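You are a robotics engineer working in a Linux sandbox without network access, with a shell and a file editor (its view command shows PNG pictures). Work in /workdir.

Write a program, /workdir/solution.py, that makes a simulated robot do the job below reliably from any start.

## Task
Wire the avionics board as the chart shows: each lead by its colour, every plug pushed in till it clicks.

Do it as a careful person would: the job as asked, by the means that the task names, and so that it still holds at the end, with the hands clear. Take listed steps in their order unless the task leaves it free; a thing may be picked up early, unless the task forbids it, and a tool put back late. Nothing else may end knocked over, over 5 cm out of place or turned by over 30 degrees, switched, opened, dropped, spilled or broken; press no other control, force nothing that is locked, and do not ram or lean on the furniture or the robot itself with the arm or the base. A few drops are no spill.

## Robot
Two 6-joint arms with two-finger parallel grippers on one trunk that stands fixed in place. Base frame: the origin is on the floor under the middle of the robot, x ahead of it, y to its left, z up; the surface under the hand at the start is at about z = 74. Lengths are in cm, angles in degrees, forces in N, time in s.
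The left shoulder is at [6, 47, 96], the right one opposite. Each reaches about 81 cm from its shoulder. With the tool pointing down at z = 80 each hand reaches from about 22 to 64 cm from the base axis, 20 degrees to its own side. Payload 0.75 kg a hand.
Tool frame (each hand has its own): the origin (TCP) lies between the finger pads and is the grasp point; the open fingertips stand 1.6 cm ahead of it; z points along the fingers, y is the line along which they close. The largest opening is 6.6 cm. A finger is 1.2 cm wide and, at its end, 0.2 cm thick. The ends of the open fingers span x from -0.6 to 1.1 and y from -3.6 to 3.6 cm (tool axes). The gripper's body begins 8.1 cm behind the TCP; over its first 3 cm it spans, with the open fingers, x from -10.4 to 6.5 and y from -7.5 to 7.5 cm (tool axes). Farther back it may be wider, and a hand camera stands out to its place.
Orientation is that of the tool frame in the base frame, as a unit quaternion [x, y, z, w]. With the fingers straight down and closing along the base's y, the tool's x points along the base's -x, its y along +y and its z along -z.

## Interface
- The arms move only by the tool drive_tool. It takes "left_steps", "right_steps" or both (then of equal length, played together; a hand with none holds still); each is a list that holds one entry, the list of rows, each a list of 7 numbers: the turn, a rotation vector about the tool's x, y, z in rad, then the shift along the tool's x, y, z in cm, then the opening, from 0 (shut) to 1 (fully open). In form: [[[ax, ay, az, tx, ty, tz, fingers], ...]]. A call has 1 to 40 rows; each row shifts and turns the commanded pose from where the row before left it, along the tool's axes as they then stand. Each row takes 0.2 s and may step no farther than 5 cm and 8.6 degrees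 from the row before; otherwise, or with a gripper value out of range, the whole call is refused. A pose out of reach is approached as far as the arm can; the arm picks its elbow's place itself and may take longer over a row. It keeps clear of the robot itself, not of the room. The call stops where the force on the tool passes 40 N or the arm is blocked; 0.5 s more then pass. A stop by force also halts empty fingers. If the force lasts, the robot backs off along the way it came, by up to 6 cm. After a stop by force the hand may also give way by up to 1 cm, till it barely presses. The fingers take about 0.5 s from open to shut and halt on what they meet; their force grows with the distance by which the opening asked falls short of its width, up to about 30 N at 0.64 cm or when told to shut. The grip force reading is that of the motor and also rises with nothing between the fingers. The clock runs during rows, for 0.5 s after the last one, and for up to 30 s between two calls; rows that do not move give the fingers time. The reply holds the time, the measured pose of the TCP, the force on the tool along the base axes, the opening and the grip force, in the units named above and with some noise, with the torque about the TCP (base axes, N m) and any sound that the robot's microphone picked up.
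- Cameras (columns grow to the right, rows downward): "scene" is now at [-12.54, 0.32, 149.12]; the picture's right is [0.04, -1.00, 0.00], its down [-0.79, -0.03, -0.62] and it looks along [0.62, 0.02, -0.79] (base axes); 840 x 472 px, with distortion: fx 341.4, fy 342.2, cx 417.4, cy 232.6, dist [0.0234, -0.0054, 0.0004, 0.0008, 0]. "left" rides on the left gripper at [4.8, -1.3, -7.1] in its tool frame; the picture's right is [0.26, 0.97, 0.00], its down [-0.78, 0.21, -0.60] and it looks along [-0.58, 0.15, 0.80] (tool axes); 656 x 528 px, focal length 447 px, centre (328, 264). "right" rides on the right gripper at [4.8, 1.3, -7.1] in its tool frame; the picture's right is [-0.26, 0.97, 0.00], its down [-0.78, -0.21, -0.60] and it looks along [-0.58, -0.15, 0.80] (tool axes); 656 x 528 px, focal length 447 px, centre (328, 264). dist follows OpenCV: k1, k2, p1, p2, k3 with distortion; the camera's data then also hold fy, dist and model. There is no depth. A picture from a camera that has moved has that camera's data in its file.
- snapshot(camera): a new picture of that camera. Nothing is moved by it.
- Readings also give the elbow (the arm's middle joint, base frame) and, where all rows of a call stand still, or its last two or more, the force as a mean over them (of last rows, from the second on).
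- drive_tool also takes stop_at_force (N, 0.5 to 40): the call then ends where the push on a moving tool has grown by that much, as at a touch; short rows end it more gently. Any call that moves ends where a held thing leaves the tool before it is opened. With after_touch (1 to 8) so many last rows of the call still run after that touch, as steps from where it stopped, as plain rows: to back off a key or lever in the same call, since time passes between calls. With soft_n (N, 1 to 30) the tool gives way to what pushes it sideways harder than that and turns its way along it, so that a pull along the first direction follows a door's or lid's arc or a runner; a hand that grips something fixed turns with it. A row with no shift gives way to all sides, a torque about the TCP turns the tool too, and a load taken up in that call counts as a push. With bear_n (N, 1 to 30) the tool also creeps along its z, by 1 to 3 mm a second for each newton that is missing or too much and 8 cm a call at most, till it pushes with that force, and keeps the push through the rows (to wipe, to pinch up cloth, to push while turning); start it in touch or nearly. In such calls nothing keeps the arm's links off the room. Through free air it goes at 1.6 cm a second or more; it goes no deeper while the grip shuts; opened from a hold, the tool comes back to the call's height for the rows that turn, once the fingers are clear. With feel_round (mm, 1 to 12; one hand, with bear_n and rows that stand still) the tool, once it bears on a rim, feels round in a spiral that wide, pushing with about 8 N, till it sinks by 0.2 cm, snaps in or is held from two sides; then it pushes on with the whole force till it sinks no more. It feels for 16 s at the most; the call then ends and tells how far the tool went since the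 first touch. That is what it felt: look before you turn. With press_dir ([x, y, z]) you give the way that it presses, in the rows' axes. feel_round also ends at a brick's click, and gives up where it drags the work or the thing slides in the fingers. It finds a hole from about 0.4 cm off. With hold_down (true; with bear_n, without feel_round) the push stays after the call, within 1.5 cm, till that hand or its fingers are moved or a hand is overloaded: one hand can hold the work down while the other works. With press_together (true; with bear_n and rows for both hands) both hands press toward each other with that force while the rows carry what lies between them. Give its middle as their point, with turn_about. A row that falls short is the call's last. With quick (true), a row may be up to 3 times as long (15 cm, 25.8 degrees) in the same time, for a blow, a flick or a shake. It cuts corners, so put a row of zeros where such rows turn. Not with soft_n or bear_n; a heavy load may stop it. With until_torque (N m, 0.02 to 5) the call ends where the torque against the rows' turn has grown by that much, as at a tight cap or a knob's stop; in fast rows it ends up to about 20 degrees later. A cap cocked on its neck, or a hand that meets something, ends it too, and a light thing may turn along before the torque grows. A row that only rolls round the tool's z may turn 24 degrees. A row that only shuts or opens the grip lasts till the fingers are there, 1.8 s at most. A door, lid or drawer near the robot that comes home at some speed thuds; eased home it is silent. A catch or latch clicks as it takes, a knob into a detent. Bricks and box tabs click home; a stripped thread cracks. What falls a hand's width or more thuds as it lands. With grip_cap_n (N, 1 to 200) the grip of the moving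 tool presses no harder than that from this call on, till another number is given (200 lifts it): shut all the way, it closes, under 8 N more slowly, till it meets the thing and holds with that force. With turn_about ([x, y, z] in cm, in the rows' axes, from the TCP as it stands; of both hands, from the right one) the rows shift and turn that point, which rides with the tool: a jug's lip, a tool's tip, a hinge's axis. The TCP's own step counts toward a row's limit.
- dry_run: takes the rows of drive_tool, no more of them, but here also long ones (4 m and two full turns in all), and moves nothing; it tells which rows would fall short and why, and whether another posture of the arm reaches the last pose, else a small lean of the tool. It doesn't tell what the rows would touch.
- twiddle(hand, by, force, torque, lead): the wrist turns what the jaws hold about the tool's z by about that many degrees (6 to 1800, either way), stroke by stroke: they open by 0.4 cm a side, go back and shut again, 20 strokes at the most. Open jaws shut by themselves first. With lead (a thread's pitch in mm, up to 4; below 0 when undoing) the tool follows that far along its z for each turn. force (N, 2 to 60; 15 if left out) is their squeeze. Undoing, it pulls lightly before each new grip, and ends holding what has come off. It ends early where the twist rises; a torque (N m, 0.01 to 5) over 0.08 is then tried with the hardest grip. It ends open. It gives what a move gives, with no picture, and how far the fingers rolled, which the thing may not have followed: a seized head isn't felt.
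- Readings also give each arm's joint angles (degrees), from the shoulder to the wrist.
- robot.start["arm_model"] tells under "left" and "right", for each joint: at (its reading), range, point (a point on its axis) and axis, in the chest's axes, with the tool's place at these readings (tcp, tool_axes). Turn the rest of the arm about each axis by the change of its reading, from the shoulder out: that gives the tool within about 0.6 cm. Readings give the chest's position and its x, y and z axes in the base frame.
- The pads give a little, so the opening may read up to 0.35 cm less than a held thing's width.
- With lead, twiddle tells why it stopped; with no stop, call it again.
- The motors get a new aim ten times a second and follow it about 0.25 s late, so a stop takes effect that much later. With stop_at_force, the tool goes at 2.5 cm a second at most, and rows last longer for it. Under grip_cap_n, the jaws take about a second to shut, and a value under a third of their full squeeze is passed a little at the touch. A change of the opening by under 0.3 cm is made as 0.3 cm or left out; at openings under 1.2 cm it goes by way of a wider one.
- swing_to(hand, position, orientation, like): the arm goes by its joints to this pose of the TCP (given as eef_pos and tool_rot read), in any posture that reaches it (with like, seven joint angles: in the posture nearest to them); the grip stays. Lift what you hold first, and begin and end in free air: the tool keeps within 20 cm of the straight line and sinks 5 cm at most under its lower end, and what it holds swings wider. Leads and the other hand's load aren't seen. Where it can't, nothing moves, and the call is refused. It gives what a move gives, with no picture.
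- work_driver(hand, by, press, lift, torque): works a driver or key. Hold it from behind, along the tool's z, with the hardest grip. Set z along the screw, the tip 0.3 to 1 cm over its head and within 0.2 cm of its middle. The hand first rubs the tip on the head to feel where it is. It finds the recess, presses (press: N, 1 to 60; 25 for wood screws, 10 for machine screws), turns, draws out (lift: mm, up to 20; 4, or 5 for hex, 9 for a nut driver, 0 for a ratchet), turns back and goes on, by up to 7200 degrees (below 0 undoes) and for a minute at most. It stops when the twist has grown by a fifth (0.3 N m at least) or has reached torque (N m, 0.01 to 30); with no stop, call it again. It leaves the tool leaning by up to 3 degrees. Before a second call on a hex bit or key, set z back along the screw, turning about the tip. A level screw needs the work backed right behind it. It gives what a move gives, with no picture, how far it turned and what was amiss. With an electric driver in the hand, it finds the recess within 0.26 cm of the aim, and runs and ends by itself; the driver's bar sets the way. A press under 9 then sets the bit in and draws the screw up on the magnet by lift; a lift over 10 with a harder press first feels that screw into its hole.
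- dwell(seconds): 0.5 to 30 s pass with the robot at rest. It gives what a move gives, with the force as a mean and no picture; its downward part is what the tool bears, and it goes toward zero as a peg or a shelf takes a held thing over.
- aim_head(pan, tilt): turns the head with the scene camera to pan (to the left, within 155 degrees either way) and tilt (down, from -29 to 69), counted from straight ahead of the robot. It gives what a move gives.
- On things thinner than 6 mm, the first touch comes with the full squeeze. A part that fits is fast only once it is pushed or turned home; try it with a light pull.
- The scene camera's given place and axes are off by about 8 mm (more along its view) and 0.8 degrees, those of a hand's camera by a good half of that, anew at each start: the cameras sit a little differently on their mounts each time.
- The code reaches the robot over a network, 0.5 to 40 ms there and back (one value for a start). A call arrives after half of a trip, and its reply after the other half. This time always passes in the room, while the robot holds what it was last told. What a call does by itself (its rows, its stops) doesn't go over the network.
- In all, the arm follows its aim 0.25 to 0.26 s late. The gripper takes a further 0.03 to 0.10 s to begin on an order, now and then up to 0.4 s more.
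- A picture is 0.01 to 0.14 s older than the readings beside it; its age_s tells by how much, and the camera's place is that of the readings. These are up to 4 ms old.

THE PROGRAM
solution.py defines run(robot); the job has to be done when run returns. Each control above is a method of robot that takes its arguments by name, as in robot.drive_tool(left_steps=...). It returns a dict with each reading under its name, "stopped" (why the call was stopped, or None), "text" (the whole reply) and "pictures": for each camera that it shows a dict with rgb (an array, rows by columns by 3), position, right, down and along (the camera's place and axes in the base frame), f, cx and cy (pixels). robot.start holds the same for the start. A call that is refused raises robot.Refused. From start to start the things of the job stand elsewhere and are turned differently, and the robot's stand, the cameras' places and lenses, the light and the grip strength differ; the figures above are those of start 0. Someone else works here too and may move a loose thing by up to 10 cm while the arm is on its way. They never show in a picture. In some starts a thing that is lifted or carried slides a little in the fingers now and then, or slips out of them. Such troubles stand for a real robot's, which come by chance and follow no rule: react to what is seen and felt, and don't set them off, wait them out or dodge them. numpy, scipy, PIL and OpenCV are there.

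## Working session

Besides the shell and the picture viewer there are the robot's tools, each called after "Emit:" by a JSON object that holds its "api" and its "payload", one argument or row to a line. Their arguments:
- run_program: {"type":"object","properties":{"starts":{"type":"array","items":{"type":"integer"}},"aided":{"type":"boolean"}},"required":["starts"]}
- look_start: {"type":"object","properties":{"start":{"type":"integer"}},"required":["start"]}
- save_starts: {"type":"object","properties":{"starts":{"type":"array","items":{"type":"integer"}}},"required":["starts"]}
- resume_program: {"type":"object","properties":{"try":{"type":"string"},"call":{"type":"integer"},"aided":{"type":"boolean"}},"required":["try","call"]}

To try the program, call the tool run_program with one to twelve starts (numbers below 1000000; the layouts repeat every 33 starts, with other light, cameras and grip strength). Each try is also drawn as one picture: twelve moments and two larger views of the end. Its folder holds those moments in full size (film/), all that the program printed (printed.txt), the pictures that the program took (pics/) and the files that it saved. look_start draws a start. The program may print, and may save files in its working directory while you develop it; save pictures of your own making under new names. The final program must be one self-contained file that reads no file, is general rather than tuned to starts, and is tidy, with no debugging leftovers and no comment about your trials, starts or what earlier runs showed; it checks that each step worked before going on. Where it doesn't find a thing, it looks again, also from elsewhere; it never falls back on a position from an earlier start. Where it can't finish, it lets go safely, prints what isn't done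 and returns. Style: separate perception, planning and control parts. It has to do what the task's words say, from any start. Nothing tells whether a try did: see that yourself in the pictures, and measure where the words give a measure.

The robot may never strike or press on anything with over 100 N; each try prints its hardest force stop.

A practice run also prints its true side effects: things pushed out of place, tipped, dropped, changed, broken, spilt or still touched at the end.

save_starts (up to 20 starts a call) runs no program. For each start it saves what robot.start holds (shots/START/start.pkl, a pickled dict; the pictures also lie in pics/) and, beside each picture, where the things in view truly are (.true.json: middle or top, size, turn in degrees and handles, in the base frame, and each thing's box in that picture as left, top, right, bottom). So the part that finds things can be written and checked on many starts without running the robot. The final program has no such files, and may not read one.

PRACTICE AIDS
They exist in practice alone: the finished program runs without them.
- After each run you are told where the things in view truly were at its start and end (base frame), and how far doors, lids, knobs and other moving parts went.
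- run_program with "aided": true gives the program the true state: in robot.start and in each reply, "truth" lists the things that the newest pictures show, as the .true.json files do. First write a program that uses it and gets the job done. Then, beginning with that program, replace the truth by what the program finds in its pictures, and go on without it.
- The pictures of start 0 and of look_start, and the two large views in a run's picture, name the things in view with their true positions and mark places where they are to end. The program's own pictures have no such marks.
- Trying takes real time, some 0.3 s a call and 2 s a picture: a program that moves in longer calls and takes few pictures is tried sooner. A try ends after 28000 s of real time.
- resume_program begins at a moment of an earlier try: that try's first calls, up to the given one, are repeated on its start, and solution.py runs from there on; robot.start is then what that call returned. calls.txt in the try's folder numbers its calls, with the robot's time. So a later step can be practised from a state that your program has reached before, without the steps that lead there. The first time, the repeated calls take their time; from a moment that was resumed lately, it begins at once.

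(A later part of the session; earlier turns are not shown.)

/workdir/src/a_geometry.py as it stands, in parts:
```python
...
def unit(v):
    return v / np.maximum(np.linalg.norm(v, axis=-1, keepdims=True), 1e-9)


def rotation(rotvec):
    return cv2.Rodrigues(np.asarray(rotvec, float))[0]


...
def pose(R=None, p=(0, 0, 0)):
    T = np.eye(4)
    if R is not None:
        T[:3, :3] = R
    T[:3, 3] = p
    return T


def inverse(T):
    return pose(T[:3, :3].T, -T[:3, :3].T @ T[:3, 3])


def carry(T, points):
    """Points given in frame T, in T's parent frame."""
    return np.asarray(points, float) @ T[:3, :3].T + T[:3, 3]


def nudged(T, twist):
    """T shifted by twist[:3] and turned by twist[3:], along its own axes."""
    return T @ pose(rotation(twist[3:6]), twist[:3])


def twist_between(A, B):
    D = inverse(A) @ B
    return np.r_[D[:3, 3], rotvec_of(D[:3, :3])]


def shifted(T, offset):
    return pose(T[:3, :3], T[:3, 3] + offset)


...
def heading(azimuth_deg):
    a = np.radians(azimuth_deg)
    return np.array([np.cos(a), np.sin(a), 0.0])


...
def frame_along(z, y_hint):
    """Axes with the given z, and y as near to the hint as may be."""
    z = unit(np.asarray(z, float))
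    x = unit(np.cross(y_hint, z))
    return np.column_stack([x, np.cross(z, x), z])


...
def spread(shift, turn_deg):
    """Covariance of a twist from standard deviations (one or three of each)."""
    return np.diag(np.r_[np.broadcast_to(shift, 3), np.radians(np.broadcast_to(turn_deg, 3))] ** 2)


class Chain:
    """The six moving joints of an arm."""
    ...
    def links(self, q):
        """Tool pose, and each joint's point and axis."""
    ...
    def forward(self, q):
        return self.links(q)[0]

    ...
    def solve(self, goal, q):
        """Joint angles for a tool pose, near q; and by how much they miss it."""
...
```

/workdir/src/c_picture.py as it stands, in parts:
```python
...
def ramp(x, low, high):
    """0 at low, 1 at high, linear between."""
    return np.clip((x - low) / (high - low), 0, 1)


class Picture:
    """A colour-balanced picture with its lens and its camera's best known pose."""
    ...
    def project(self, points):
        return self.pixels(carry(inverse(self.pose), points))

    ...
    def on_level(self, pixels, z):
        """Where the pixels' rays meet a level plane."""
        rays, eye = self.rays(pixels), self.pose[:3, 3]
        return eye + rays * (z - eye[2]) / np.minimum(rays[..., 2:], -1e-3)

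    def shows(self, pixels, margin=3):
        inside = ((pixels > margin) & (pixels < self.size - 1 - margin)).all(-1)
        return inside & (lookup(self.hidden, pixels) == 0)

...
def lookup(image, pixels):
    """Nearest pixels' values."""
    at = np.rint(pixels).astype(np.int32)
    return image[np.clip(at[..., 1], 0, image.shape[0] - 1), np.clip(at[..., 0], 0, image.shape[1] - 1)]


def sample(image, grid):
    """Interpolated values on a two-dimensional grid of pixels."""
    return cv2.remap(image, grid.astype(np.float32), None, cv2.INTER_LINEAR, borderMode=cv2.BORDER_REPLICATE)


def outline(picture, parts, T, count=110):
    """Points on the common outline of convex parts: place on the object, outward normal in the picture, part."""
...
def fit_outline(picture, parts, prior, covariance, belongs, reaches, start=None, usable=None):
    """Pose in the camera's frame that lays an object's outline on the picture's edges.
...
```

View /workdir/v/m.png

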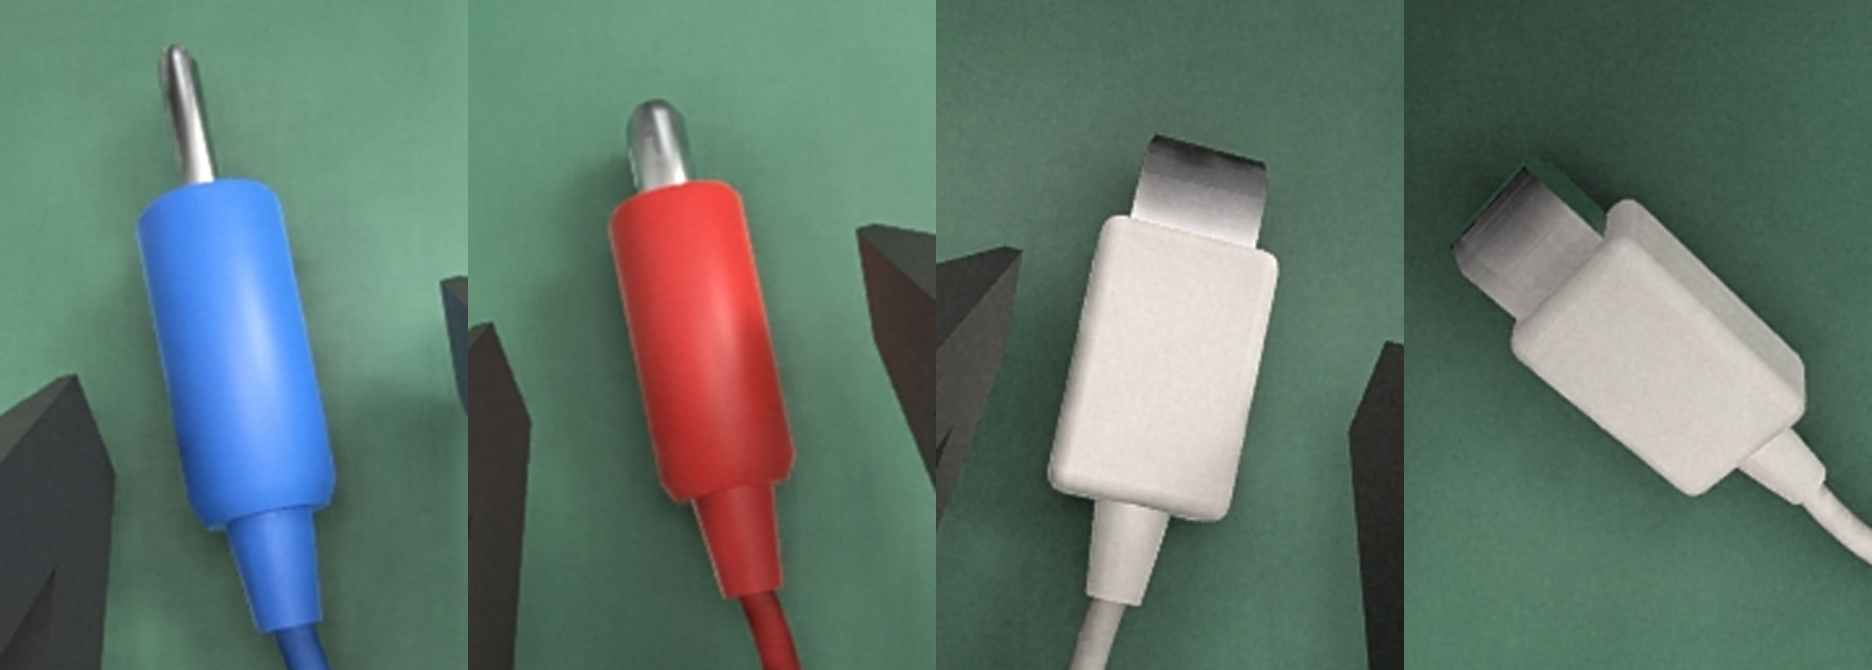

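```bash
cd /workdir; cat > src/0_head.py <<'E'
"""Wires the avionics board with two arms.

One hand lifts a lead by a plug, the other takes the end that then hangs free, and both plugs are pushed
home from above. The hand cameras calibrate the arms on the board's sockets and measure every plug.
"""
from dataclasses import dataclass
from itertools import permutations, product

import cv2
import numpy as np
from scipy.spatial.transform import Rotation
E
cat > src/b_models.py <<'E'

# =============================================================================
# What the things of the job and the gripper are like
# =============================================================================

SIDES = ("left", "right")
OTHER = {"left": "right", "right": "left"}
OUTWARD = {"left": 1, "right": -1}

# The board's frame lies in the plane of the sockets, amid the flight controller's; x points away from the robot.
SOCKETS = {
    "CH1": (2, 4.8), "CH2": (2, 1.6), "CH3": (2, -1.6), "CH4": (2, -4.8),
    "RADIO": (-2, 4.8), "SERVO V": (-2, 1.6), "LOGIC V": (-2, -1.6), "SENSOR": (-2, -4.8),
    "AILERON": (7, 15), "ELEVATOR": (7, 5), "RUDDER": (7, -5), "FLAP": (7, -15),
    "5 V": (-8.4, 2.6), "6 V": (-8.4, -2.6), "RECEIVER": (-7.6, 15), "TILT SENSOR": (-7.6, -15),
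}
SOCKET_HEIGHT, PLATE_DEPTH, PLATE_HALF = 3.2, 2.1, (11.6, 20.4)
# Each module's top: middle, half size and colour.
MODULES = [
    ((-0.3, 0), (4.1, 7.2), (158, 200, 168)), ((-8.4, 0), (2.2, 5), (210, 203, 170)),
    ((-7.65, 15), (2.25, 3), (182, 168, 210)), ((-7.65, -15), (2.25, 3), (158, 182, 210)),
    *(((6.7, y), (1.8, 2.4), (200, 200, 200)) for y in (15, 5, -5, -15)),
]
USUAL_TABLE_Z = 74.0
CORD_LENGTH, CORD_WIDTH, BODY_LENGTH, RELIEF_LENGTH = 23.0, 0.35, 2.6, 0.9


def ring(radius, z):
    turn = np.linspace(0, 2 * np.pi, 20, endpoint=False)
    return np.column_stack([radius * np.cos(turn), radius * np.sin(turn), np.full(20, z)])


def slab(half_x, half_y, z):
    return np.array([(x, y, z) for x in (-half_x, half_x) for y in (-half_y, half_y)], float)


class Plug:
    """A kind of plug. Its frame is on the shoulder that meets the socket; z runs to the tip, y along its width."""

    def __init__(self, thickness, width, pin_thickness, pin_width, pin_length):
        self.thickness, self.width, self.pin_length = thickness, width, pin_length
        self.round = thickness == width
        r, back = width / 2, -BODY_LENGTH
        if self.round:
            body = [ring(r - 0.04, 0), ring(r, -0.05), ring(r, back + 0.25), ring(r - 0.1, back)]
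            pin = [ring(pin_width / 2, 0), ring(pin_width / 2, pin_length - 0.35), ring(pin_width / 4, pin_length)]
        else:
            body = [slab(thickness / 2 - x, r - y, z) for inset, x, y in ((0, .1, .1), (.1, 0, .1), (.1, .1, 0))
                    for z in (-inset, back + inset)]
            pin = [slab(pin_thickness / 2, pin_width / 2, z) for z in (0, pin_length - 0.3)]
            pin.append(slab(pin_thickness / 4, pin_width / 2, pin_length))
        relief = [ring(0.35, back), ring(0.25, back - RELIEF_LENGTH)]
        self.parts = [np.vstack(part) for part in (body, relief, pin)]
        self.tip = np.array([0, 0, pin_length])


JACK, BARREL, USB = Plug(1.2, 1.2, 0.35, 0.35, 1.4), Plug(1.2, 1.2, 0.55, 0.55, 1.0), Plug(1.0, 1.7, 0.45, 1.22, 0.9)
MIDDLE = np.array([0, 0, -BODY_LENGTH / 2])
CORD_END = np.array([0, 0, -BODY_LENGTH - RELIEF_LENGTH])


@dataclass(frozen=True)
class Lead:
    colour: str
    plug: Plug
    sockets: tuple


# The chart, in an order that leaves the way to each socket free: the far row first.
CHART = (
    Lead("orange", JACK, ("CH3", "ELEVATOR")), Lead("green", JACK, ("CH2", "RUDDER")),
    Lead("yellow", JACK, ("CH1", "AILERON")), Lead("blue", JACK, ("CH4", "FLAP")),
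    Lead("white", USB, ("RADIO", "RECEIVER")), Lead("purple", USB, ("SENSOR", "TILT SENSOR")),
    Lead("red", BARREL, ("SERVO V", "6 V")), Lead("black", BARREL, ("LOGIC V", "5 V")),
)
# Hue and its tolerance in degrees, and the least saturation.
HUES = {"red": (1, 11, 0.42), "orange": (24, 9, 0.55), "yellow": (50, 11, 0.5), "green": (140, 20, 0.47),
        "blue": (219, 18, 0.45), "purple": (270, 20, 0.36)}

FULL_GAP = 6.6
# Sections of a finger along the tool's z: its span in x, and in y from the gripping plane outward.
FINGER = ((1.71, (-0.23, 0.78), (0.01, 0.2)), (-2.0, (-1.56, 1.48), (0.38, 1.96)), (-5.2, (-3.0, 2.6), (0.7, 3.3)))


def finger_parts(gap, first=0):
    """The two fingers between a section and the next, as convex parts in the tool's frame."""
    return [np.array([(x, sign * (gap / 2 + y), z) for z, xs, ys in FINGER[first:first + 2] for x in xs for y in ys])
            for sign in (1, -1)]


def gripper_balls(side, gap):
    """The gripper as rows of centre (tool frame) and radius."""
    edges = ((1.55, -0.1, 0.63, 0.1, 0.17), (0.9, -0.25, 0.65, 0.3, 0.3), (0.1, -0.4, 0.65, 0.55, 0.45),
             (-0.9, -0.55, 0.65, 0.85, 0.65), (-2.1, -0.8, 0.7, 1.15, 0.85), (-3.6, -1.4, 1.3, 1.1, 1.0),
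             (-5.2, -2.0, 2.0, 1.1, 1.1), (-6.7, -1.8, 1.4, 1.1, 1.1))
    fingers = [(x, sign * (gap / 2 + y), z, r) for z, *xs, y, r in edges for x in xs for sign in (1, -1)]
    rail = [(x, y, -8.6, 1.6) for x in (-1.5, 0.3) for y in np.linspace(-6.1, 6.1, 7)]
    camera = [(5.4, -1.3 * OUTWARD[side], -8.0, 1.4), (3.2, -1.3 * OUTWARD[side], -8.8, 1.0)]
    housing = [(x, y, z, 1.7) for x, z in ((-10.1, -11.7), (-7.7, -12.6)) for y in (-0.9, 0.9)]
    wrist = [(-4.8, 0, -12.5, 2.0), (0, 0, -12, 3.2), (0, 0, -15.5, 3.2), (0, 0, -19.5, 3.4)]
    return np.array(fingers + rail + camera + housing + wrist)
E
cat > src/d_plugs.py <<'E'

# =============================================================================
# Perception: plugs
# =============================================================================

def likeness(rgb, colour):
    """How like a lead's colour each pixel is, 0 to 1."""
    red, green, blue = rgb[..., 0], rgb[..., 1], rgb[..., 2]
    value = np.maximum(np.maximum(red, green), blue)
    chroma = value - np.minimum(np.minimum(red, green), blue)
    saturation = chroma / (value + 6)
    if colour == "white":
        return ramp(saturation, 0.26, 0.16) * ramp(value, 60, 110)
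    if colour == "black":
        return ramp(value, 85, 55) * ramp(chroma, 20, 11)
    hue, tolerance, least = HUES[colour]
    turn = np.degrees(np.arctan2((green - blue) * 0.866, red - (green + blue) / 2)) - hue
    return ramp(np.abs((turn + 180) % 360 - 180), 1.4 * tolerance, 0.7 * tolerance) * ramp(saturation, least - 0.08, least + 0.04)


def edge_rating(inner, outer, contrast=1.0):
    """How well an edge suits a lead, from the likeness on its two sides."""
    return np.maximum(ramp(inner - outer, 0.1, 0.6), 0.55 * inner * contrast)


@dataclass
class Sighting:
    """A plug's pose, with the covariance of a twist of it and a mark from 0 to 1 for how well it was seen."""
    pose: np.ndarray
    covariance: np.ndarray
    mark: float = 0.0

    @property
    def middle(self):
        return carry(self.pose, MIDDLE)


class EdgeMaps:
    """For each of 16 directions, where a shrunk picture has the edge of something in a lead's colour."""
    PAD = 64

    def __init__(self, picture, colour, scale):
        self.scale = scale
        rgb = cv2.resize(picture.rgb, None, fx=scale, fy=scale, interpolation=cv2.INTER_AREA)
        hidden = cv2.resize(picture.hidden, rgb.shape[1::-1], interpolation=cv2.INTER_NEAREST) > 0
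        like = likeness(rgb, colour).astype(np.float32)
        self.size = np.array(like.shape[::-1])
        self.inside, self.edges = self.padded(like, hidden, 0.6), []
        for turn in np.arange(16) * np.pi / 8:
            moves = [np.float32([[1, 0, d * np.cos(turn)], [0, 1, d * np.sin(turn)]]) for d in (1.5, -1.5)]
            (like_in, like_out), (rgb_in, rgb_out) = (
                [cv2.warpAffine(image, move, like.shape[::-1], borderMode=cv2.BORDER_REPLICATE) for move in moves]
                for image in (like, rgb))
            contrast = ramp(np.abs(rgb_in - rgb_out).sum(2), 12, 45)
            self.edges.append(self.padded(cv2.dilate(edge_rating(like_in, like_out, contrast) * contrast, None), hidden, 0.35))

    def padded(self, image, hidden, neutral):
        return np.pad(np.where(hidden, neutral, image).astype(np.float32), self.PAD, constant_values=neutral)

    def scores(self, picture, plug, T, low, high):
        """How well a plug that looks as at T fits with its middle at each pixel from low to high."""
        middle = picture.pixels(carry(T, MIDDLE))
        points, normals, part = outline(picture, plug.parts, T, 60)
        points, normals = points[part < 2], normals[part < 2]
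        directions = np.rint(np.arctan2(normals[:, 1], normals[:, 0]) * 8 / np.pi).astype(int) % 16
        core = [MIDDLE + 0.6 * (point - MIDDLE) for point in points[::3]]

        def mean(images, places):
            total = np.zeros((high - low)[::-1], np.float32)
            for image, pixel in zip(images, picture.pixels(carry(T, places))):
                x, y = low + self.PAD + np.clip(np.rint((pixel - middle) * self.scale).astype(int), -self.PAD, self.PAD)
                total += image[y:y + total.shape[0], x:x + total.shape[1]]
            return total / len(places)

        return mean([self.edges[k] for k in directions], points) * mean([self.inside] * len(core), core)


def search_plug(picture, lead, guesses, radius, count=4):
    """Rough poses (camera frame) where the picture shows a plug like one of the guesses, within radius of the first."""
    middle = carry(guesses[0], MIDDLE)
    if middle[2] < 4:
        return []
    density = picture.focal / middle[2]
    maps = EdgeMaps(picture, lead.colour, min(1.0, 13 / density))
    centre, reach = picture.pixels(middle) * maps.scale, radius * density * maps.scale
    low, high = (np.clip(centre + d, 0, maps.size).astype(int) for d in (-reach, reach + 1))
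    if (high <= low).any():
        return []
    scores = np.array([maps.scores(picture, lead.plug, T, low, high) for T in guesses])
    best, which, found = scores.max(0), scores.argmax(0), []
    while len(found) < count and best.max() > 0.2:
        y, x = np.unravel_index(best.argmax(), best.shape)
        T = guesses[which[y, x]]
        was = carry(T, MIDDLE)
        now = np.r_[((low + [x, y] + 0.5) / maps.scale - 0.5 - picture.centre) / picture.focal, 1] * was[2]
        found.append(shifted(T, now - was))
        cv2.circle(best, (int(x), int(y)), int(density * maps.scale), 0, -1)
    return found


def fit_plug(picture, lead, prior, covariance, start):
    """Sighting in the camera's frame that comes of fitting the plug's outline from a rough pose."""
    def belongs(inner, outer, part):
        metal = 0.5 * ramp(np.ptp(inner, axis=-1) / (inner.max(-1) + 6), 0.4, 0.25)
        return np.where(part == 2, metal, edge_rating(likeness(inner, lead.colour), likeness(outer, lead.colour)))

    density = picture.focal / carry(start, MIDDLE)[2]
    reaches = [max(3, round(density * size)) for size in (0.25, 0.15, 0.08)]
    T, covariance, support = fit_outline(picture, lead.plug.parts, prior, covariance, belongs, reaches, start)
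    core = picture.pixels(carry(T, MIDDLE + 0.6 * (lead.plug.parts[0] - MIDDLE)))
    core = core[picture.shows(core)]
    filled = likeness(lookup(picture.rgb, core), lead.colour).mean() if len(core) > 3 else 0.0
    return Sighting(T, covariance, float(support @ [0.6, 0.3, 0.1] * ramp(filled, 0.2, 0.7)))


def turned_about_middle(T, rotvec):
    return T @ pose(None, MIDDLE) @ pose(rotation(rotvec)) @ pose(None, -MIDDLE)


def find_plug(picture, lead, expected):
    """The best sighting of a plug near where it is expected, or None."""
    prior, covariance = inverse(picture.pose) @ expected.pose, expected.covariance
    middle = carry(prior, MIDDLE)
    sight = prior[:3, :3].T @ unit(middle)
    depth_doubt = np.sqrt(sight @ covariance[:3, :3] @ sight) / np.linalg.norm(middle)
    turn_doubt = np.sqrt(sight[:2] @ covariance[3:5, 3:5] @ sight[:2])

    def steps(doubt, step):
        count = min(3, int(2.2 * doubt / step + 0.5))
        return step * np.array(sorted(range(-count, count + 1), key=abs))

    rolls = [0] if lead.plug.round else steps(np.sqrt(covariance[5, 5]), 0.5)
    guesses = [shifted(nudged(turned_about_middle(prior, sight * turn), [0, 0, 0, 0, 0, roll]), middle * np.expm1(far))
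               for far in steps(depth_doubt, 0.11) for turn in steps(turn_doubt, 0.16) for roll in rolls]
    radius = 0.5 + 3 * np.sqrt(np.diag(covariance)[:3].max())
    found = [fit_plug(picture, lead, prior, covariance, T) for T in search_plug(picture, lead, guesses, radius)]

    def merit(sighting):
        miss = twist_between(prior, sighting.pose)
        return sighting.mark - 0.008 * miss @ np.linalg.solve(covariance, miss)

    best = max(found, key=merit, default=None)
    if best is None or merit(best) < 0.4:
        return None
    return Sighting(picture.pose @ best.pose, best.covariance, best.mark)


def lying_plugs(picture, lead, floor_z):
    """All sightings of a lead's plugs that lie on a level floor, best first."""
    height = floor_z + lead.plug.thickness / 2
    centre, to_camera = picture.on_level(picture.centre, height), inverse(picture.pose)

    def lying(middle, direction):
        return to_camera @ pose(frame_along(direction, np.cross(UP, direction)), middle) @ pose(None, -MIDDLE)

    found = []
    for T in search_plug(picture, lead, [lying(centre, heading(a)) for a in range(0, 360, 10)], 60, 6):
        direction = (picture.pose @ T)[:3, 2]
        T = lying(picture.on_level(picture.pixels(carry(T, MIDDLE)), height), direction)
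        seen = fit_plug(picture, lead, T, spread((0.4, 1, 1), (10, 4, 4)), T)
        if seen.mark > 0.5 and all(np.linalg.norm(carry(picture.pose, seen.middle) - s.middle) > 1 for s in found):
            found.append(Sighting(picture.pose @ seen.pose, seen.covariance, seen.mark))
    return sorted(found, key=lambda sighting: -sighting.mark)
E
cat > src/e_board.py <<'E'

# =============================================================================
# Perception: the board, the fingers, and the arms' calibration
# =============================================================================

def top_view(picture, z, corner, size, step):
    """The picture laid onto a level plane; rows run along x and columns along y from the corner."""
    x, y = np.meshgrid(*(c + step * np.arange(s / step) for c, s in zip(corner, size)), indexing="ij")
    return sample(picture.rgb, picture.project(np.stack([x, y, np.full_like(x, z)], -1)))


def locate_board(picture, table_z):
    """The board's x, y and turn in a picture from afar, or None."""
    corner, step = np.array([10.0, -60.0]), 0.25
    view = top_view(picture, table_z + SOCKET_HEIGHT, corner, (70, 110), step).mean(2)
    half = np.array(PLATE_HALF) + 1
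    x, y = np.meshgrid(*(np.arange(-h, h + 0.01, step) for h in half), indexing="ij")
    best = (0.5, None)
    for turn in np.radians(np.arange(-16, 16.1, 2)):
        along, across = x * np.cos(turn) + y * np.sin(turn), y * np.cos(turn) - x * np.sin(turn)
        tops = sum((abs(along - middle[0]) < size[0]) & (abs(across - middle[1]) < size[1]) for middle, size, _ in MODULES)
        match = cv2.matchTemplate(view, tops.astype(np.float32), cv2.TM_CCOEFF_NORMED)
        if match.max() > best[0]:
            best = (match.max(), np.r_[corner + half + step * np.array(np.unravel_index(match.argmax(), match.shape)), turn])
    return best[1]


def locate_table(picture, table_z):
    """The y of the mat's right edge, where the wall stands."""
    red, green, blue = np.moveaxis(top_view(picture, table_z, (35, -90), (30, 60), 0.5), 2, 0)
    mat = np.flatnonzero(np.mean((green > 1.18 * red) & (green > blue), 0) > 0.2)
    return -90 + 0.5 * mat[0] if len(mat) else -60.0


def dark_spots(picture):
    """Pixels of the middles of dark, compact spots on light ground."""
    grey = picture.rgb.mean(2)
    ground = cv2.morphologyEx(grey, cv2.MORPH_CLOSE, cv2.getStructuringElement(cv2.MORPH_RECT, (33, 33)))
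    count, labels, stats, middles = cv2.connectedComponentsWithStats(((grey < 0.62 * ground) & (ground > 85)).astype(np.uint8))
    spots = []
    for i in range(1, count):
        x, y, width, height, area = stats[i]
        if 9 < area < 2000 and picture.shows(np.array([[x, y], [x + width - 1, y + height - 1]]), 0).all():
            inside = np.argwhere(labels[y:y + height, x:x + width] == i)
            narrow, wide = np.linalg.eigvalsh(np.cov(inside.T) + np.eye(2) / 12)
            if area > 0.9 * 4 * np.pi * np.sqrt(narrow * wide) and narrow > max(0.9, 0.03 * wide):
                spots.append(middles[i])
    return np.reshape(spots, (-1, 2))


def match_pattern(expected, spots, radius, tolerance):
    """Index pairs of expected pixels and spots that agree under one shift, small turn and small change of scale."""
    pattern, spots = expected @ [1, 1j], spots @ [1, 1j]
    changes = [scale * np.exp(1j * turn) for scale in (1, 0.94, 1.06) for turn in (0, -0.04, 0.04, -0.08, 0.08)]
    best, best_distances = 0, np.full((len(pattern), 1), np.inf)
    for i, j in np.argwhere(abs(pattern[:, None] - spots) < radius):
        for change in changes if radius > 4 * tolerance else [1]:
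            distances = abs(((pattern - pattern[i]) * change + spots[j])[:, None] - spots)
            score = np.exp(-(distances.min(1) / tolerance) ** 2).sum() - 0.5 * abs(pattern[i] - spots[j]) / radius
            if score > best:
                best, best_distances = score, distances
    paired = np.flatnonzero(best_distances.min(1) < 1.3 * tolerance)
    return paired, best_distances.argmin(1)[paired]


def colour_gains(picture, board):
    """Gains for red, green and blue that give the modules' tops their own colours; None if too few show."""
    ratios = []
    for middle, size, colour in MODULES:
        pixels = picture.project(carry(board, [(middle[0] + size[0] * x, middle[1] + size[1] * y, 0)
                                               for x in np.linspace(-0.7, 0.7, 5) for y in np.linspace(-0.7, 0.7, 5)]))
        seen = lookup(picture.rgb, pixels[picture.shows(pixels)])
        if len(seen) > 12 and np.median(seen, 0).max() < 250:
            ratio = colour / np.median(seen, 0)
            ratios.append(ratio / ratio.mean())
    return np.median(ratios, 0) if len(ratios) > 2 else None


def hide_fingers(picture, mount, gap):
    """Marks the pixels that a hand's own fingers cover."""
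    for part in finger_parts(gap) + finger_parts(gap, 1):
        corners = np.clip(picture.pixels(carry(inverse(mount), part)), -2e4, 2e4)
        cv2.fillConvexPoly(picture.hidden, cv2.convexHull(corners.astype(np.int32)), 1)
    picture.hidden = cv2.dilate(picture.hidden, np.ones((7, 7), np.uint8))


def fit_fingers(picture, mount, gap):
    """The camera's pose on the tool and its covariance, from the fingertips' outline; None if they aren't clear."""
    def belongs(inner, outer, _):
        return ramp(inner.max(-1), 115, 80) * ramp(outer.mean(-1) - inner.mean(-1), 5, 25)

    parts, lever = [carry(inverse(mount), part) for part in finger_parts(gap)], inverse(mount)
    fits = [fit_outline(picture, parts, np.eye(4), spread(0.4, 0.5), belongs, (30, 20, 12, 7, 4), pose(None, start),
                        lambda points: carry(inverse(lever), points)[:, 2] > -1.3)
            for start in [(0, 0, 0), *product((-0.4, 0.4), (-0.4, 0.4), (0,))]]
    T, covariance, support = max(fits, key=lambda fit: fit[2].min())
    return (mount @ inverse(T), covariance) if support.min() > 0.7 else None


class Calibration:
    """Kalman estimate of the board's pose and of how each hand truly lies beside its motors' readings.

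    For each arm it holds the joints' offsets, their give under the arm's weight, a twist of the camera's
    mount, and a twist of the tool that holds only near the posture of the last look.
    """
    BOARD = slice(0, 4)
    BOARD_DOUBT = np.diag([2.5, 2.5, 0.3, np.radians(3)]) ** 2
    LOCAL_DOUBT = spread(0.12, 0.25)
    LOCAL_RANGE = np.radians(25)
    LEVERS = np.array([50, 45, 25, 8, 8, 3.0])

    def __init__(self, chains, mounts):
        self.chains, self.mounts = chains, dict(mounts)
        self.last_look = {side: np.zeros(6) for side in SIDES}
        self.state, self.covariance = np.zeros(52), np.zeros((52, 52))
        for side in SIDES:
            offsets, give, mount, local = self.blocks(side)
            self.covariance[offsets, offsets] = np.diag(np.radians([1, 1, 1.2, 2.5, 2.5, 2.5]) ** 2)
            self.covariance[give, give] = np.diag(np.radians([0, 0.6, 0.6, 0.6, 0.6, 0.3]) ** 2)
            self.covariance[mount, mount], self.covariance[local, local] = spread(0.4, 0.5), self.LOCAL_DOUBT

    @staticmethod
    def blocks(side):
        first = 4 + 24 * SIDES.index(side)
        return [slice(first + 6 * k, first + 6 * k + 6) for k in range(4)]

    def restart(self, block, value, covariance):
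        self.state[block], self.covariance[block], self.covariance[:, block] = value, 0, 0
        self.covariance[block, block] = covariance

    def place_board(self, x, y, z, turn):
        self.restart(self.BOARD, (x, y, z, turn), self.BOARD_DOUBT)

    def place_camera(self, side, mount, covariance):
        self.mounts[side] = mount
        self.restart(self.blocks(side)[2], 0, covariance + spread(0.03, 0.05))

    def board(self, state=None):
        x, y, z, turn = (self.state if state is None else state)[self.BOARD]
        return pose(rotation(UP * turn), (x, y, z))

    def socket(self, name):
        return carry(self.board(), [*SOCKETS[name], 0])

    def mount(self, side, state=None):
        return nudged(self.mounts[side], (self.state if state is None else state)[self.blocks(side)[2]])

    def nearness(self, side, q):
        return np.exp(-np.sum(((q - self.last_look[side]) / self.LOCAL_RANGE) ** 2))

    def tool(self, side, q, state=None):
        """The tool's true pose at these readings."""
        offsets, give, _, local = ((self.state if state is None else state)[block] for block in self.blocks(side))
        T, points, axes = self.chains[side].links(q)
        load = np.cross(axes, carry(T, [-1.5, 0, -12]) - points)[:, 2] / self.LEVERS
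        return nudged(self.chains[side].forward(q + offsets + give * load), local * self.nearness(side, q))

    def camera(self, side, q, state=None):
        return self.tool(side, q, state) @ self.mount(side, state)

    def readings_for(self, side, goal, q):
        """The readings near q that put the tool truly at the goal."""
        chain = self.chains[side]
        for _ in range(3):
            q, _ = chain.solve(goal @ inverse(self.tool(side, q)) @ chain.forward(q), q)
        return q

    def observe(self, side, q, picture, names, least):
        """Corrects the estimate by the named sockets in a picture, if enough of them show. Gives their number."""
        local, keep = self.blocks(side)[3], np.ones(len(self.state))
        keep[local] = self.nearness(side, q)
        self.state, self.covariance = self.state * keep, self.covariance * np.outer(keep, keep)
        self.covariance[local, local] += (1 - keep[local][0] ** 2) * self.LOCAL_DOUBT
        self.last_look[side] = q
        holes, spots = np.array([[*SOCKETS[name], 0] for name in names]).reshape(-1, 3), dark_spots(picture)

        def predict(state):
            seen = carry(inverse(self.camera(side, q, state)) @ self.board(state), holes)
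            return picture.pixels(seen), seen[:, 2]

        def linearise(state):
            pixels, depths = predict(state)
            slopes = np.zeros((*pixels.shape, len(state)))
            for k in np.r_[self.BOARD, self.blocks(side)[0].start:local.stop]:
                slopes[..., k] = (predict(state + 1e-4 * (np.arange(len(state)) == k))[0] - pixels) / 1e-4
            return pixels, slopes, depths

        state, covariance, paired = self.state, self.covariance, []
        for _ in range(3):
            pixels, slopes, depths = linearise(state)
            near = np.flatnonzero((depths > 4) & (abs(pixels - picture.centre) < picture.size / 2 + 60).all(1))
            if len(near) < least or len(spots) < least:
                return 0
            doubt = np.sqrt(np.median(np.einsum("pdk,kl,pdl->p", slopes[near], covariance, slopes[near])))
            tolerance = np.clip(0.3 * doubt + 3, 4, 12)
            paired, partners = match_pattern(pixels[near], spots, 3 * doubt + 5, tolerance)
            if len(paired) < least:
                return 0
            H = slopes[near[paired]].reshape(-1, len(state))
            misses = (spots[partners] - pixels[near[paired]]).ravel() + H @ (state - self.state)
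            gain = self.covariance @ H.T @ np.linalg.inv(H @ self.covariance @ H.T + 1.2 ** 2 * np.eye(len(H)))
            state, covariance = self.state + gain @ misses, self.covariance - gain @ H @ self.covariance
        self.state, self.covariance = state, (covariance + covariance.T) / 2
        picture.pose = self.camera(side, q)
        return len(paired)
E
cat > dev.py <<'E'
import pickle,glob,json,sys,os,time
for f in sorted(glob.glob('/workdir/src/[0a-y]_*.py')): exec(compile(open(f).read(),f,'exec'))
np.set_printoptions(precision=2,suppress=True,linewidth=160)
def load(f): return pickle.load(open(f,'rb'))
def bgr(pic): return pic.rgb[:,:,::-1].clip(0,255).astype('u1').copy()
def draw_outline(im,pic,parts,T,col=(0,0,255),s=1):
    P,N,k=outline(pic,parts,T,120)
    for u in pic.pixels(carry(T,P)):
        if np.abs(u).max()<3000: cv2.circle(im,tuple(int(a) for a in (u+.5)*s*16-8),8,col,-1,cv2.LINE_AA,4)
def read_tool(r,h): return pose(Rotation.from_quat(r[h+'_tool_rot']).as_matrix(),r[h+'_eef_pos'])
def grid(ims,cols,scale=1,out='v/m.png'):
    ims=[cv2.resize(i,None,fx=scale,fy=scale,interpolation=cv2.INTER_AREA) for i in ims]
    H=max(i.shape[0] for i in ims);W=max(i.shape[1] for i in ims)
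    ims=[np.pad(i,((0,H-i.shape[0]),(0,W-i.shape[1]),(0,0))) for i in ims]
    ims+=[ims[0]*0]*(-len(ims)%cols)
    cv2.imwrite(out,np.vstack([np.hstack(ims[i:i+cols]) for i in range(0,len(ims),cols)]))
E
cat > t11.py <<'E'
exec(open('dev.py').read())
cols=[[] for m in MODULES]
for k in range(33):
    d=load(f'shots/{k}/start.pkl'); sc=Picture(d['pictures']['scene']); b=locate_board(sc,74); wall=locate_table(sc,74)
    ch={h:Chain(d['arm_model'][h],pose(np.transpose(d['chest axes']),d['chest position'])) for h in SIDES}
    cal=Calibration(ch,{h:inverse(read_tool(d,h))@Picture(d['pictures'][h]).pose for h in SIDES}); out=[]
    if b is None: print(k,'no board'); continue
    cal.place_board(b[0],b[1],77.2,b[2])
    for h in SIDES:
        pic=Picture(d['pictures'][h]); f=fit_fingers(pic,cal.mounts[h],d[h+'_finger_gap'])
        if f: cal.place_camera(h,*f)
        q=ch[h].solve(read_tool(d,h),np.radians(d[h+'_joint angles'])[ch[h].moving])[0]
        hide_fingers(pic,cal.mount(h),d[h+'_finger_gap']); n=cal.observe(h,q,pic,list(SOCKETS),5)
        out.append((f is not None,n,colour_gains(pic,cal.board()) if n else None))
        if n:
          for c,(middle,size,_) in zip(cols,MODULES):
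            u=pic.project(carry(cal.board(),[(middle[0]+size[0]*x,middle[1]+size[1]*y,0) for x in np.linspace(-.7,.7,5) for y in np.linspace(-.7,.7,5)]))
            s=lookup(pic.rgb,u[pic.shows(u)])
            if len(s)>12: c.append(np.median(s,0))
    print(k,b[:2],np.degrees(b[2]).round(),wall,cal.state[:2],*out)
for c in cols: print(len(c),np.median(c,0))
E
time python t11.py
```

```text
0 [50.85 -5.35] 0.0 -65.0 [49.27 -4.52] (True, 0, None) (True, 5, array([1.04, 0.99, 0.97]))
1 [49.1  -2.85] 0.0 -62.0 [48.49 -3.75] (True, 0, None) (True, 7, array([0.99, 0.99, 1.02]))
2 [40.85 -4.1 ] 0.0 -65.0 [39.03 -3.63] (True, 9, array([1.01, 1.01, 0.97])) (True, 0, None)
3 [44.1  -4.85] 0.0 -65.5 [43.85 -3.77] (True, 9, array([0.99, 1.01, 1.  ])) (True, 0, None)
4 [37.35 -3.6 ] 0.0 -62.5 [37.74 -3.92] (True, 5, None) (True, 0, None)
5 [48.85 -6.1 ] 0.0 -65.5 [48.85 -6.1 ] (True, 0, None) (True, 0, None)
6 [37.6  -2.85] 0.0 -62.0 [37.96 -4.06] (True, 12, array([1.03, 1.  , 0.97])) (True, 0, None)
7 [ 43.6  -10.85] 0.0 -71.0 [43.81 -8.47] (True, 6, array([0.97, 0.99, 1.04])) (True, 0, None)
8 [38.1 -4.6] 2.0 -63.0 [38.92 -3.9 ] (True, 11, array([0.99, 1.  , 1.01])) (True, 0, None)
9 [38.1 -3.6] 0.0 -63.5 [38.22 -4.11] (True, 7, array([1.01, 1.  , 0.99])) (True, 0, None)
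10 [42.85 -9.1 ] 0.0 -68.0 [44.01 -8.14] (True, 6, array([0.98, 1.  , 1.02])) (True, 7, array([1.  , 0.99, 1.  ]))
11 [48.35 -2.6 ] 0.0 -62.0 [48.52 -3.15] (True, 5, array([0.99, 0.99, 1.03])) (True, 0, None)
12 [ 44.35 -14.1 ] 0.0 -73.5 [ 43.91 -13.53] (True, 5, None) (True, 0, None)
13 [43.6  -3.35] 0.0 -62.5 [42.76 -4.38] (False, 10, array([1.03, 0.99, 0.98])) (True, 0, None)
14 [42.1  -7.85] 0.0 -66.0 [43.5  -8.68] (True, 8, array([1.03, 1.  , 0.97])) (True, 0, None)
15 [47.85 -4.6 ] 0.0 -64.5 [48.18 -4.3 ] (False, 7, array([1.05, 0.99, 0.97])) (True, 6, array([1.04, 1.  , 0.96]))
16 [42.6  -2.85] 0.0 -62.0 [43.3  -3.55] (True, 5, array([1.05, 1.  , 0.95])) (False, 0, None)
17 [44.85 -3.6 ] 0.0 -63.5 [43.74 -3.43] (True, 10, array([0.98, 1.  , 1.01])) (True, 7, array([0.98, 0.99, 1.02]))
18 [ 41.35 -13.85] 0.0 -71.5 [ 43.16 -13.9 ] (True, 5, array([1., 1., 1.])) (True, 8, None)
19 [45.85 -5.35] 0.0 -64.0 [47.71 -3.55] (False, 5, array([0.95, 0.99, 1.05])) (True, 5, array([0.95, 0.99, 1.06]))
20 [49.85 -2.6 ] 0.0 -62.5 [48.99 -3.33] (True, 5, array([1.03, 0.99, 0.98])) (True, 0, None)
21 [45.6  -3.85] 0.0 -61.5 [48.51 -4.48] (True, 5, array([1.01, 1.  , 0.98])) (True, 5, None)
22 [47.6 -9.1] 0.0 -68.5 [48.25 -9.01] (True, 6, array([0.99, 1.01, 1.01])) (True, 0, None)
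23 [48.1  -9.35] -2.0 -67.5 [48.31 -9.29] (True, 0, None) (True, 6, array([0.96, 0.99, 1.04]))
24 [47.6  -2.35] 0.0 -61.0 [48.63 -4.1 ] (True, 6, array([0.99, 0.99, 1.02])) (True, 0, None)
25 [48.85 -3.85] 0.0 -62.5 [47.77 -4.27] (True, 7, array([0.98, 1.  , 1.02])) (True, 0, None)
26 [45.85 -8.1 ] 0.0 -67.0 [43.96 -8.8 ] (True, 9, array([0.96, 1.01, 1.03])) (True, 0, None)
27 [36.85 -4.6 ] 0.0 -63.0 [37.8  -4.18] (True, 9, array([1.  , 0.99, 1.01])) (True, 0, None)
28 [47.35 -7.85] 0.0 -67.0 [48.24 -8.57] (True, 7, array([1.04, 0.99, 0.97])) (True, 0, None)
29 [47.1  -4.35] 0.0 -63.0 [48.64 -3.73] (True, 7, array([1.03, 1.  , 0.97])) (True, 0, None)
30 [36.35 -5.35] 0.0 -63.5 [37.48 -4.54] (True, 9, array([0.97, 0.99, 1.04])) (True, 0, None)
31 [41.35 -8.6 ] 0.0 -66.0 [43.2  -8.88] (True, 6, array([0.99, 1.  , 1.01])) (True, 7, array([0.99, 1.  , 1.  ]))
32 [46.6 -5.1] 0.0 -63.5 [47.89 -4.09] (True, 7, array([0.98, 0.99, 1.03])) (True, 0, None)
26 [146.38 181.53 153.7 ]
21 [193.22 187.56 168.48]
24 [173.78 162.75 192.31]
10 [175.09 198.95 220.7 ]
29 [195.41 196.04 191.28]
26 [190.77 191.53 186.96]
8 [201.76 207.56 205.55]
11 [197.4  197.59 199.37]
real	0m25.981s
user	0m25.342s
sys	0m0.770s
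```

```bash
cd /workdir; python - <<'E'
import re
s=open('src/b_models.py').read()
s=s.replace("(158, 200, 168)","(150, 186, 157)").replace("(210, 203, 170)","(197, 191, 170)").replace("(182, 168, 210)","(175, 164, 194)").replace("(158, 182, 210)","(167, 190, 211)").replace("(200, 200, 200)","(197, 198, 195)")
open('src/b_models.py','w').write(s)
E
cut -c1-260 runs/008_start17/printed.txt; tail -12 runs/008_start17/solution.py | cut -c1-250; grep -a truth runs/007_start17/printed.txt | cut -c1-200
```

```text
True []
tgo right [ 49.16 -19.33  80.57] err [ 0.07 -0.05 -0.06] q [ 46.  32. 111. -96.  32. 125.] F [3.1, 2.3, -1.1] 24.1
  truth [([50.1, -19.2, 80.1], -93.0, 1), ([44.1, -22.7, 75.8], -44.0, 75)]
   >> ['the right tool went since the first touch: [-0.04, 0.08, -1.02]', 'heard: snap', 'stopped in row 3 (right hand): it sank and bears again, or is held from two sides; the commanded pose is now the measured one']
[ 49.38 -19.13  78.6 ] 36.7 [-2.7, -1.8, 2.9] stopped in row 3 (right hand): it sank and bears again, or is held from two sides; the commanded pose is now the measured one dict_keys(['stopped', 'text', 't', 'left_eef_pos', 'left_tool_rot', 'left_ft_force', 'le
  truth [([50.3, -19.0, 78.2], -90.0, 0), ([44.0, -22.3, 75.8], -59.0, 75)]
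[ 49.75 -19.1   78.46] 39.0 [-16.3, -10.7, 21.7] None
  truth [([50.5, -19.0, 78.3], -89.0, 6), ([44.0, -21.7, 75.8], -48.0, 75)]
grip right 2.32 1.2
tgo right [ 45.75 -19.14  80.87] err [-0.04 -0.07 -1.99] q [ 49.  32. 116. -97.  33. 131.] F [2.4, 3.4, -3.7] 40.9
  truth [([50.3, -19.0, 78.3], -90.0, 1), ([43.5, -21.3, 75.8], -66.0, 77)]
    print('arm_model' in robot.start, list(robot.start.get('pictures',{})))
    robot.start.setdefault('arm_model',AM)
    x=Z(robot); h='right'; x.g[h]=0
    R=tool(0,50); S=BOARD+[7,-15,0]
    x.tgo(h,S+[-0.6,-0.2,3.8],R,fix=3); x.tr(x.snap(h,'b0'),'blue')
    d=x.true(h)[1].T@[0,0,-1]
    r=x.rows(h,[[0]*7]*3,bear_n=15,feel_round=5,press_dir=[float(a) for a in d]); print(x.true(h)[0],r['t'],r['right_ft_force'],r['stopped'],r.keys())
    x.tr(x.snap(h,'b1'),'blue'); x.snap('left','b2')
    r=x.rows(h,[[0]*7]*8,bear_n=22,press_dir=[float(a) for a in d]); print(x.true(h)[0],r['t'],r['right_ft_force'],r['stopped'])
    x.tr(x.snap(h,'b3'),'blue')
    x.grip(h,0.35)
    x.tgo(h,x.true(h)[0]-5*R[:,2],R);x.tr(x.snap(h,'b4'),'blue'); x.snap('left','b5')
  truth [([24.1, -33.2, 74.6], -89.0, 91), ([52.0, -33.1, 74.6], -89.0, 90)]
  truth [([27.7, -33.4, 82.3], -89.0, 92), ([53.2, -32.9, 74.6], -81.0, 90)]
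  truth [([34.8, -24.8, 94.6], -93.0, 2), ([42.4, -23.6, 77.4], -37.0, 12)]
  truth [([34.3, -15.0, 111.5], -92.0, 1), ([40.7, -12.3, 93.3], -45.0, 1)]
  truth [([50.4, -19.0, 80.4], -92.0, 1), ([44.1, -22.8, 75.8], -42.0, 75)]
```

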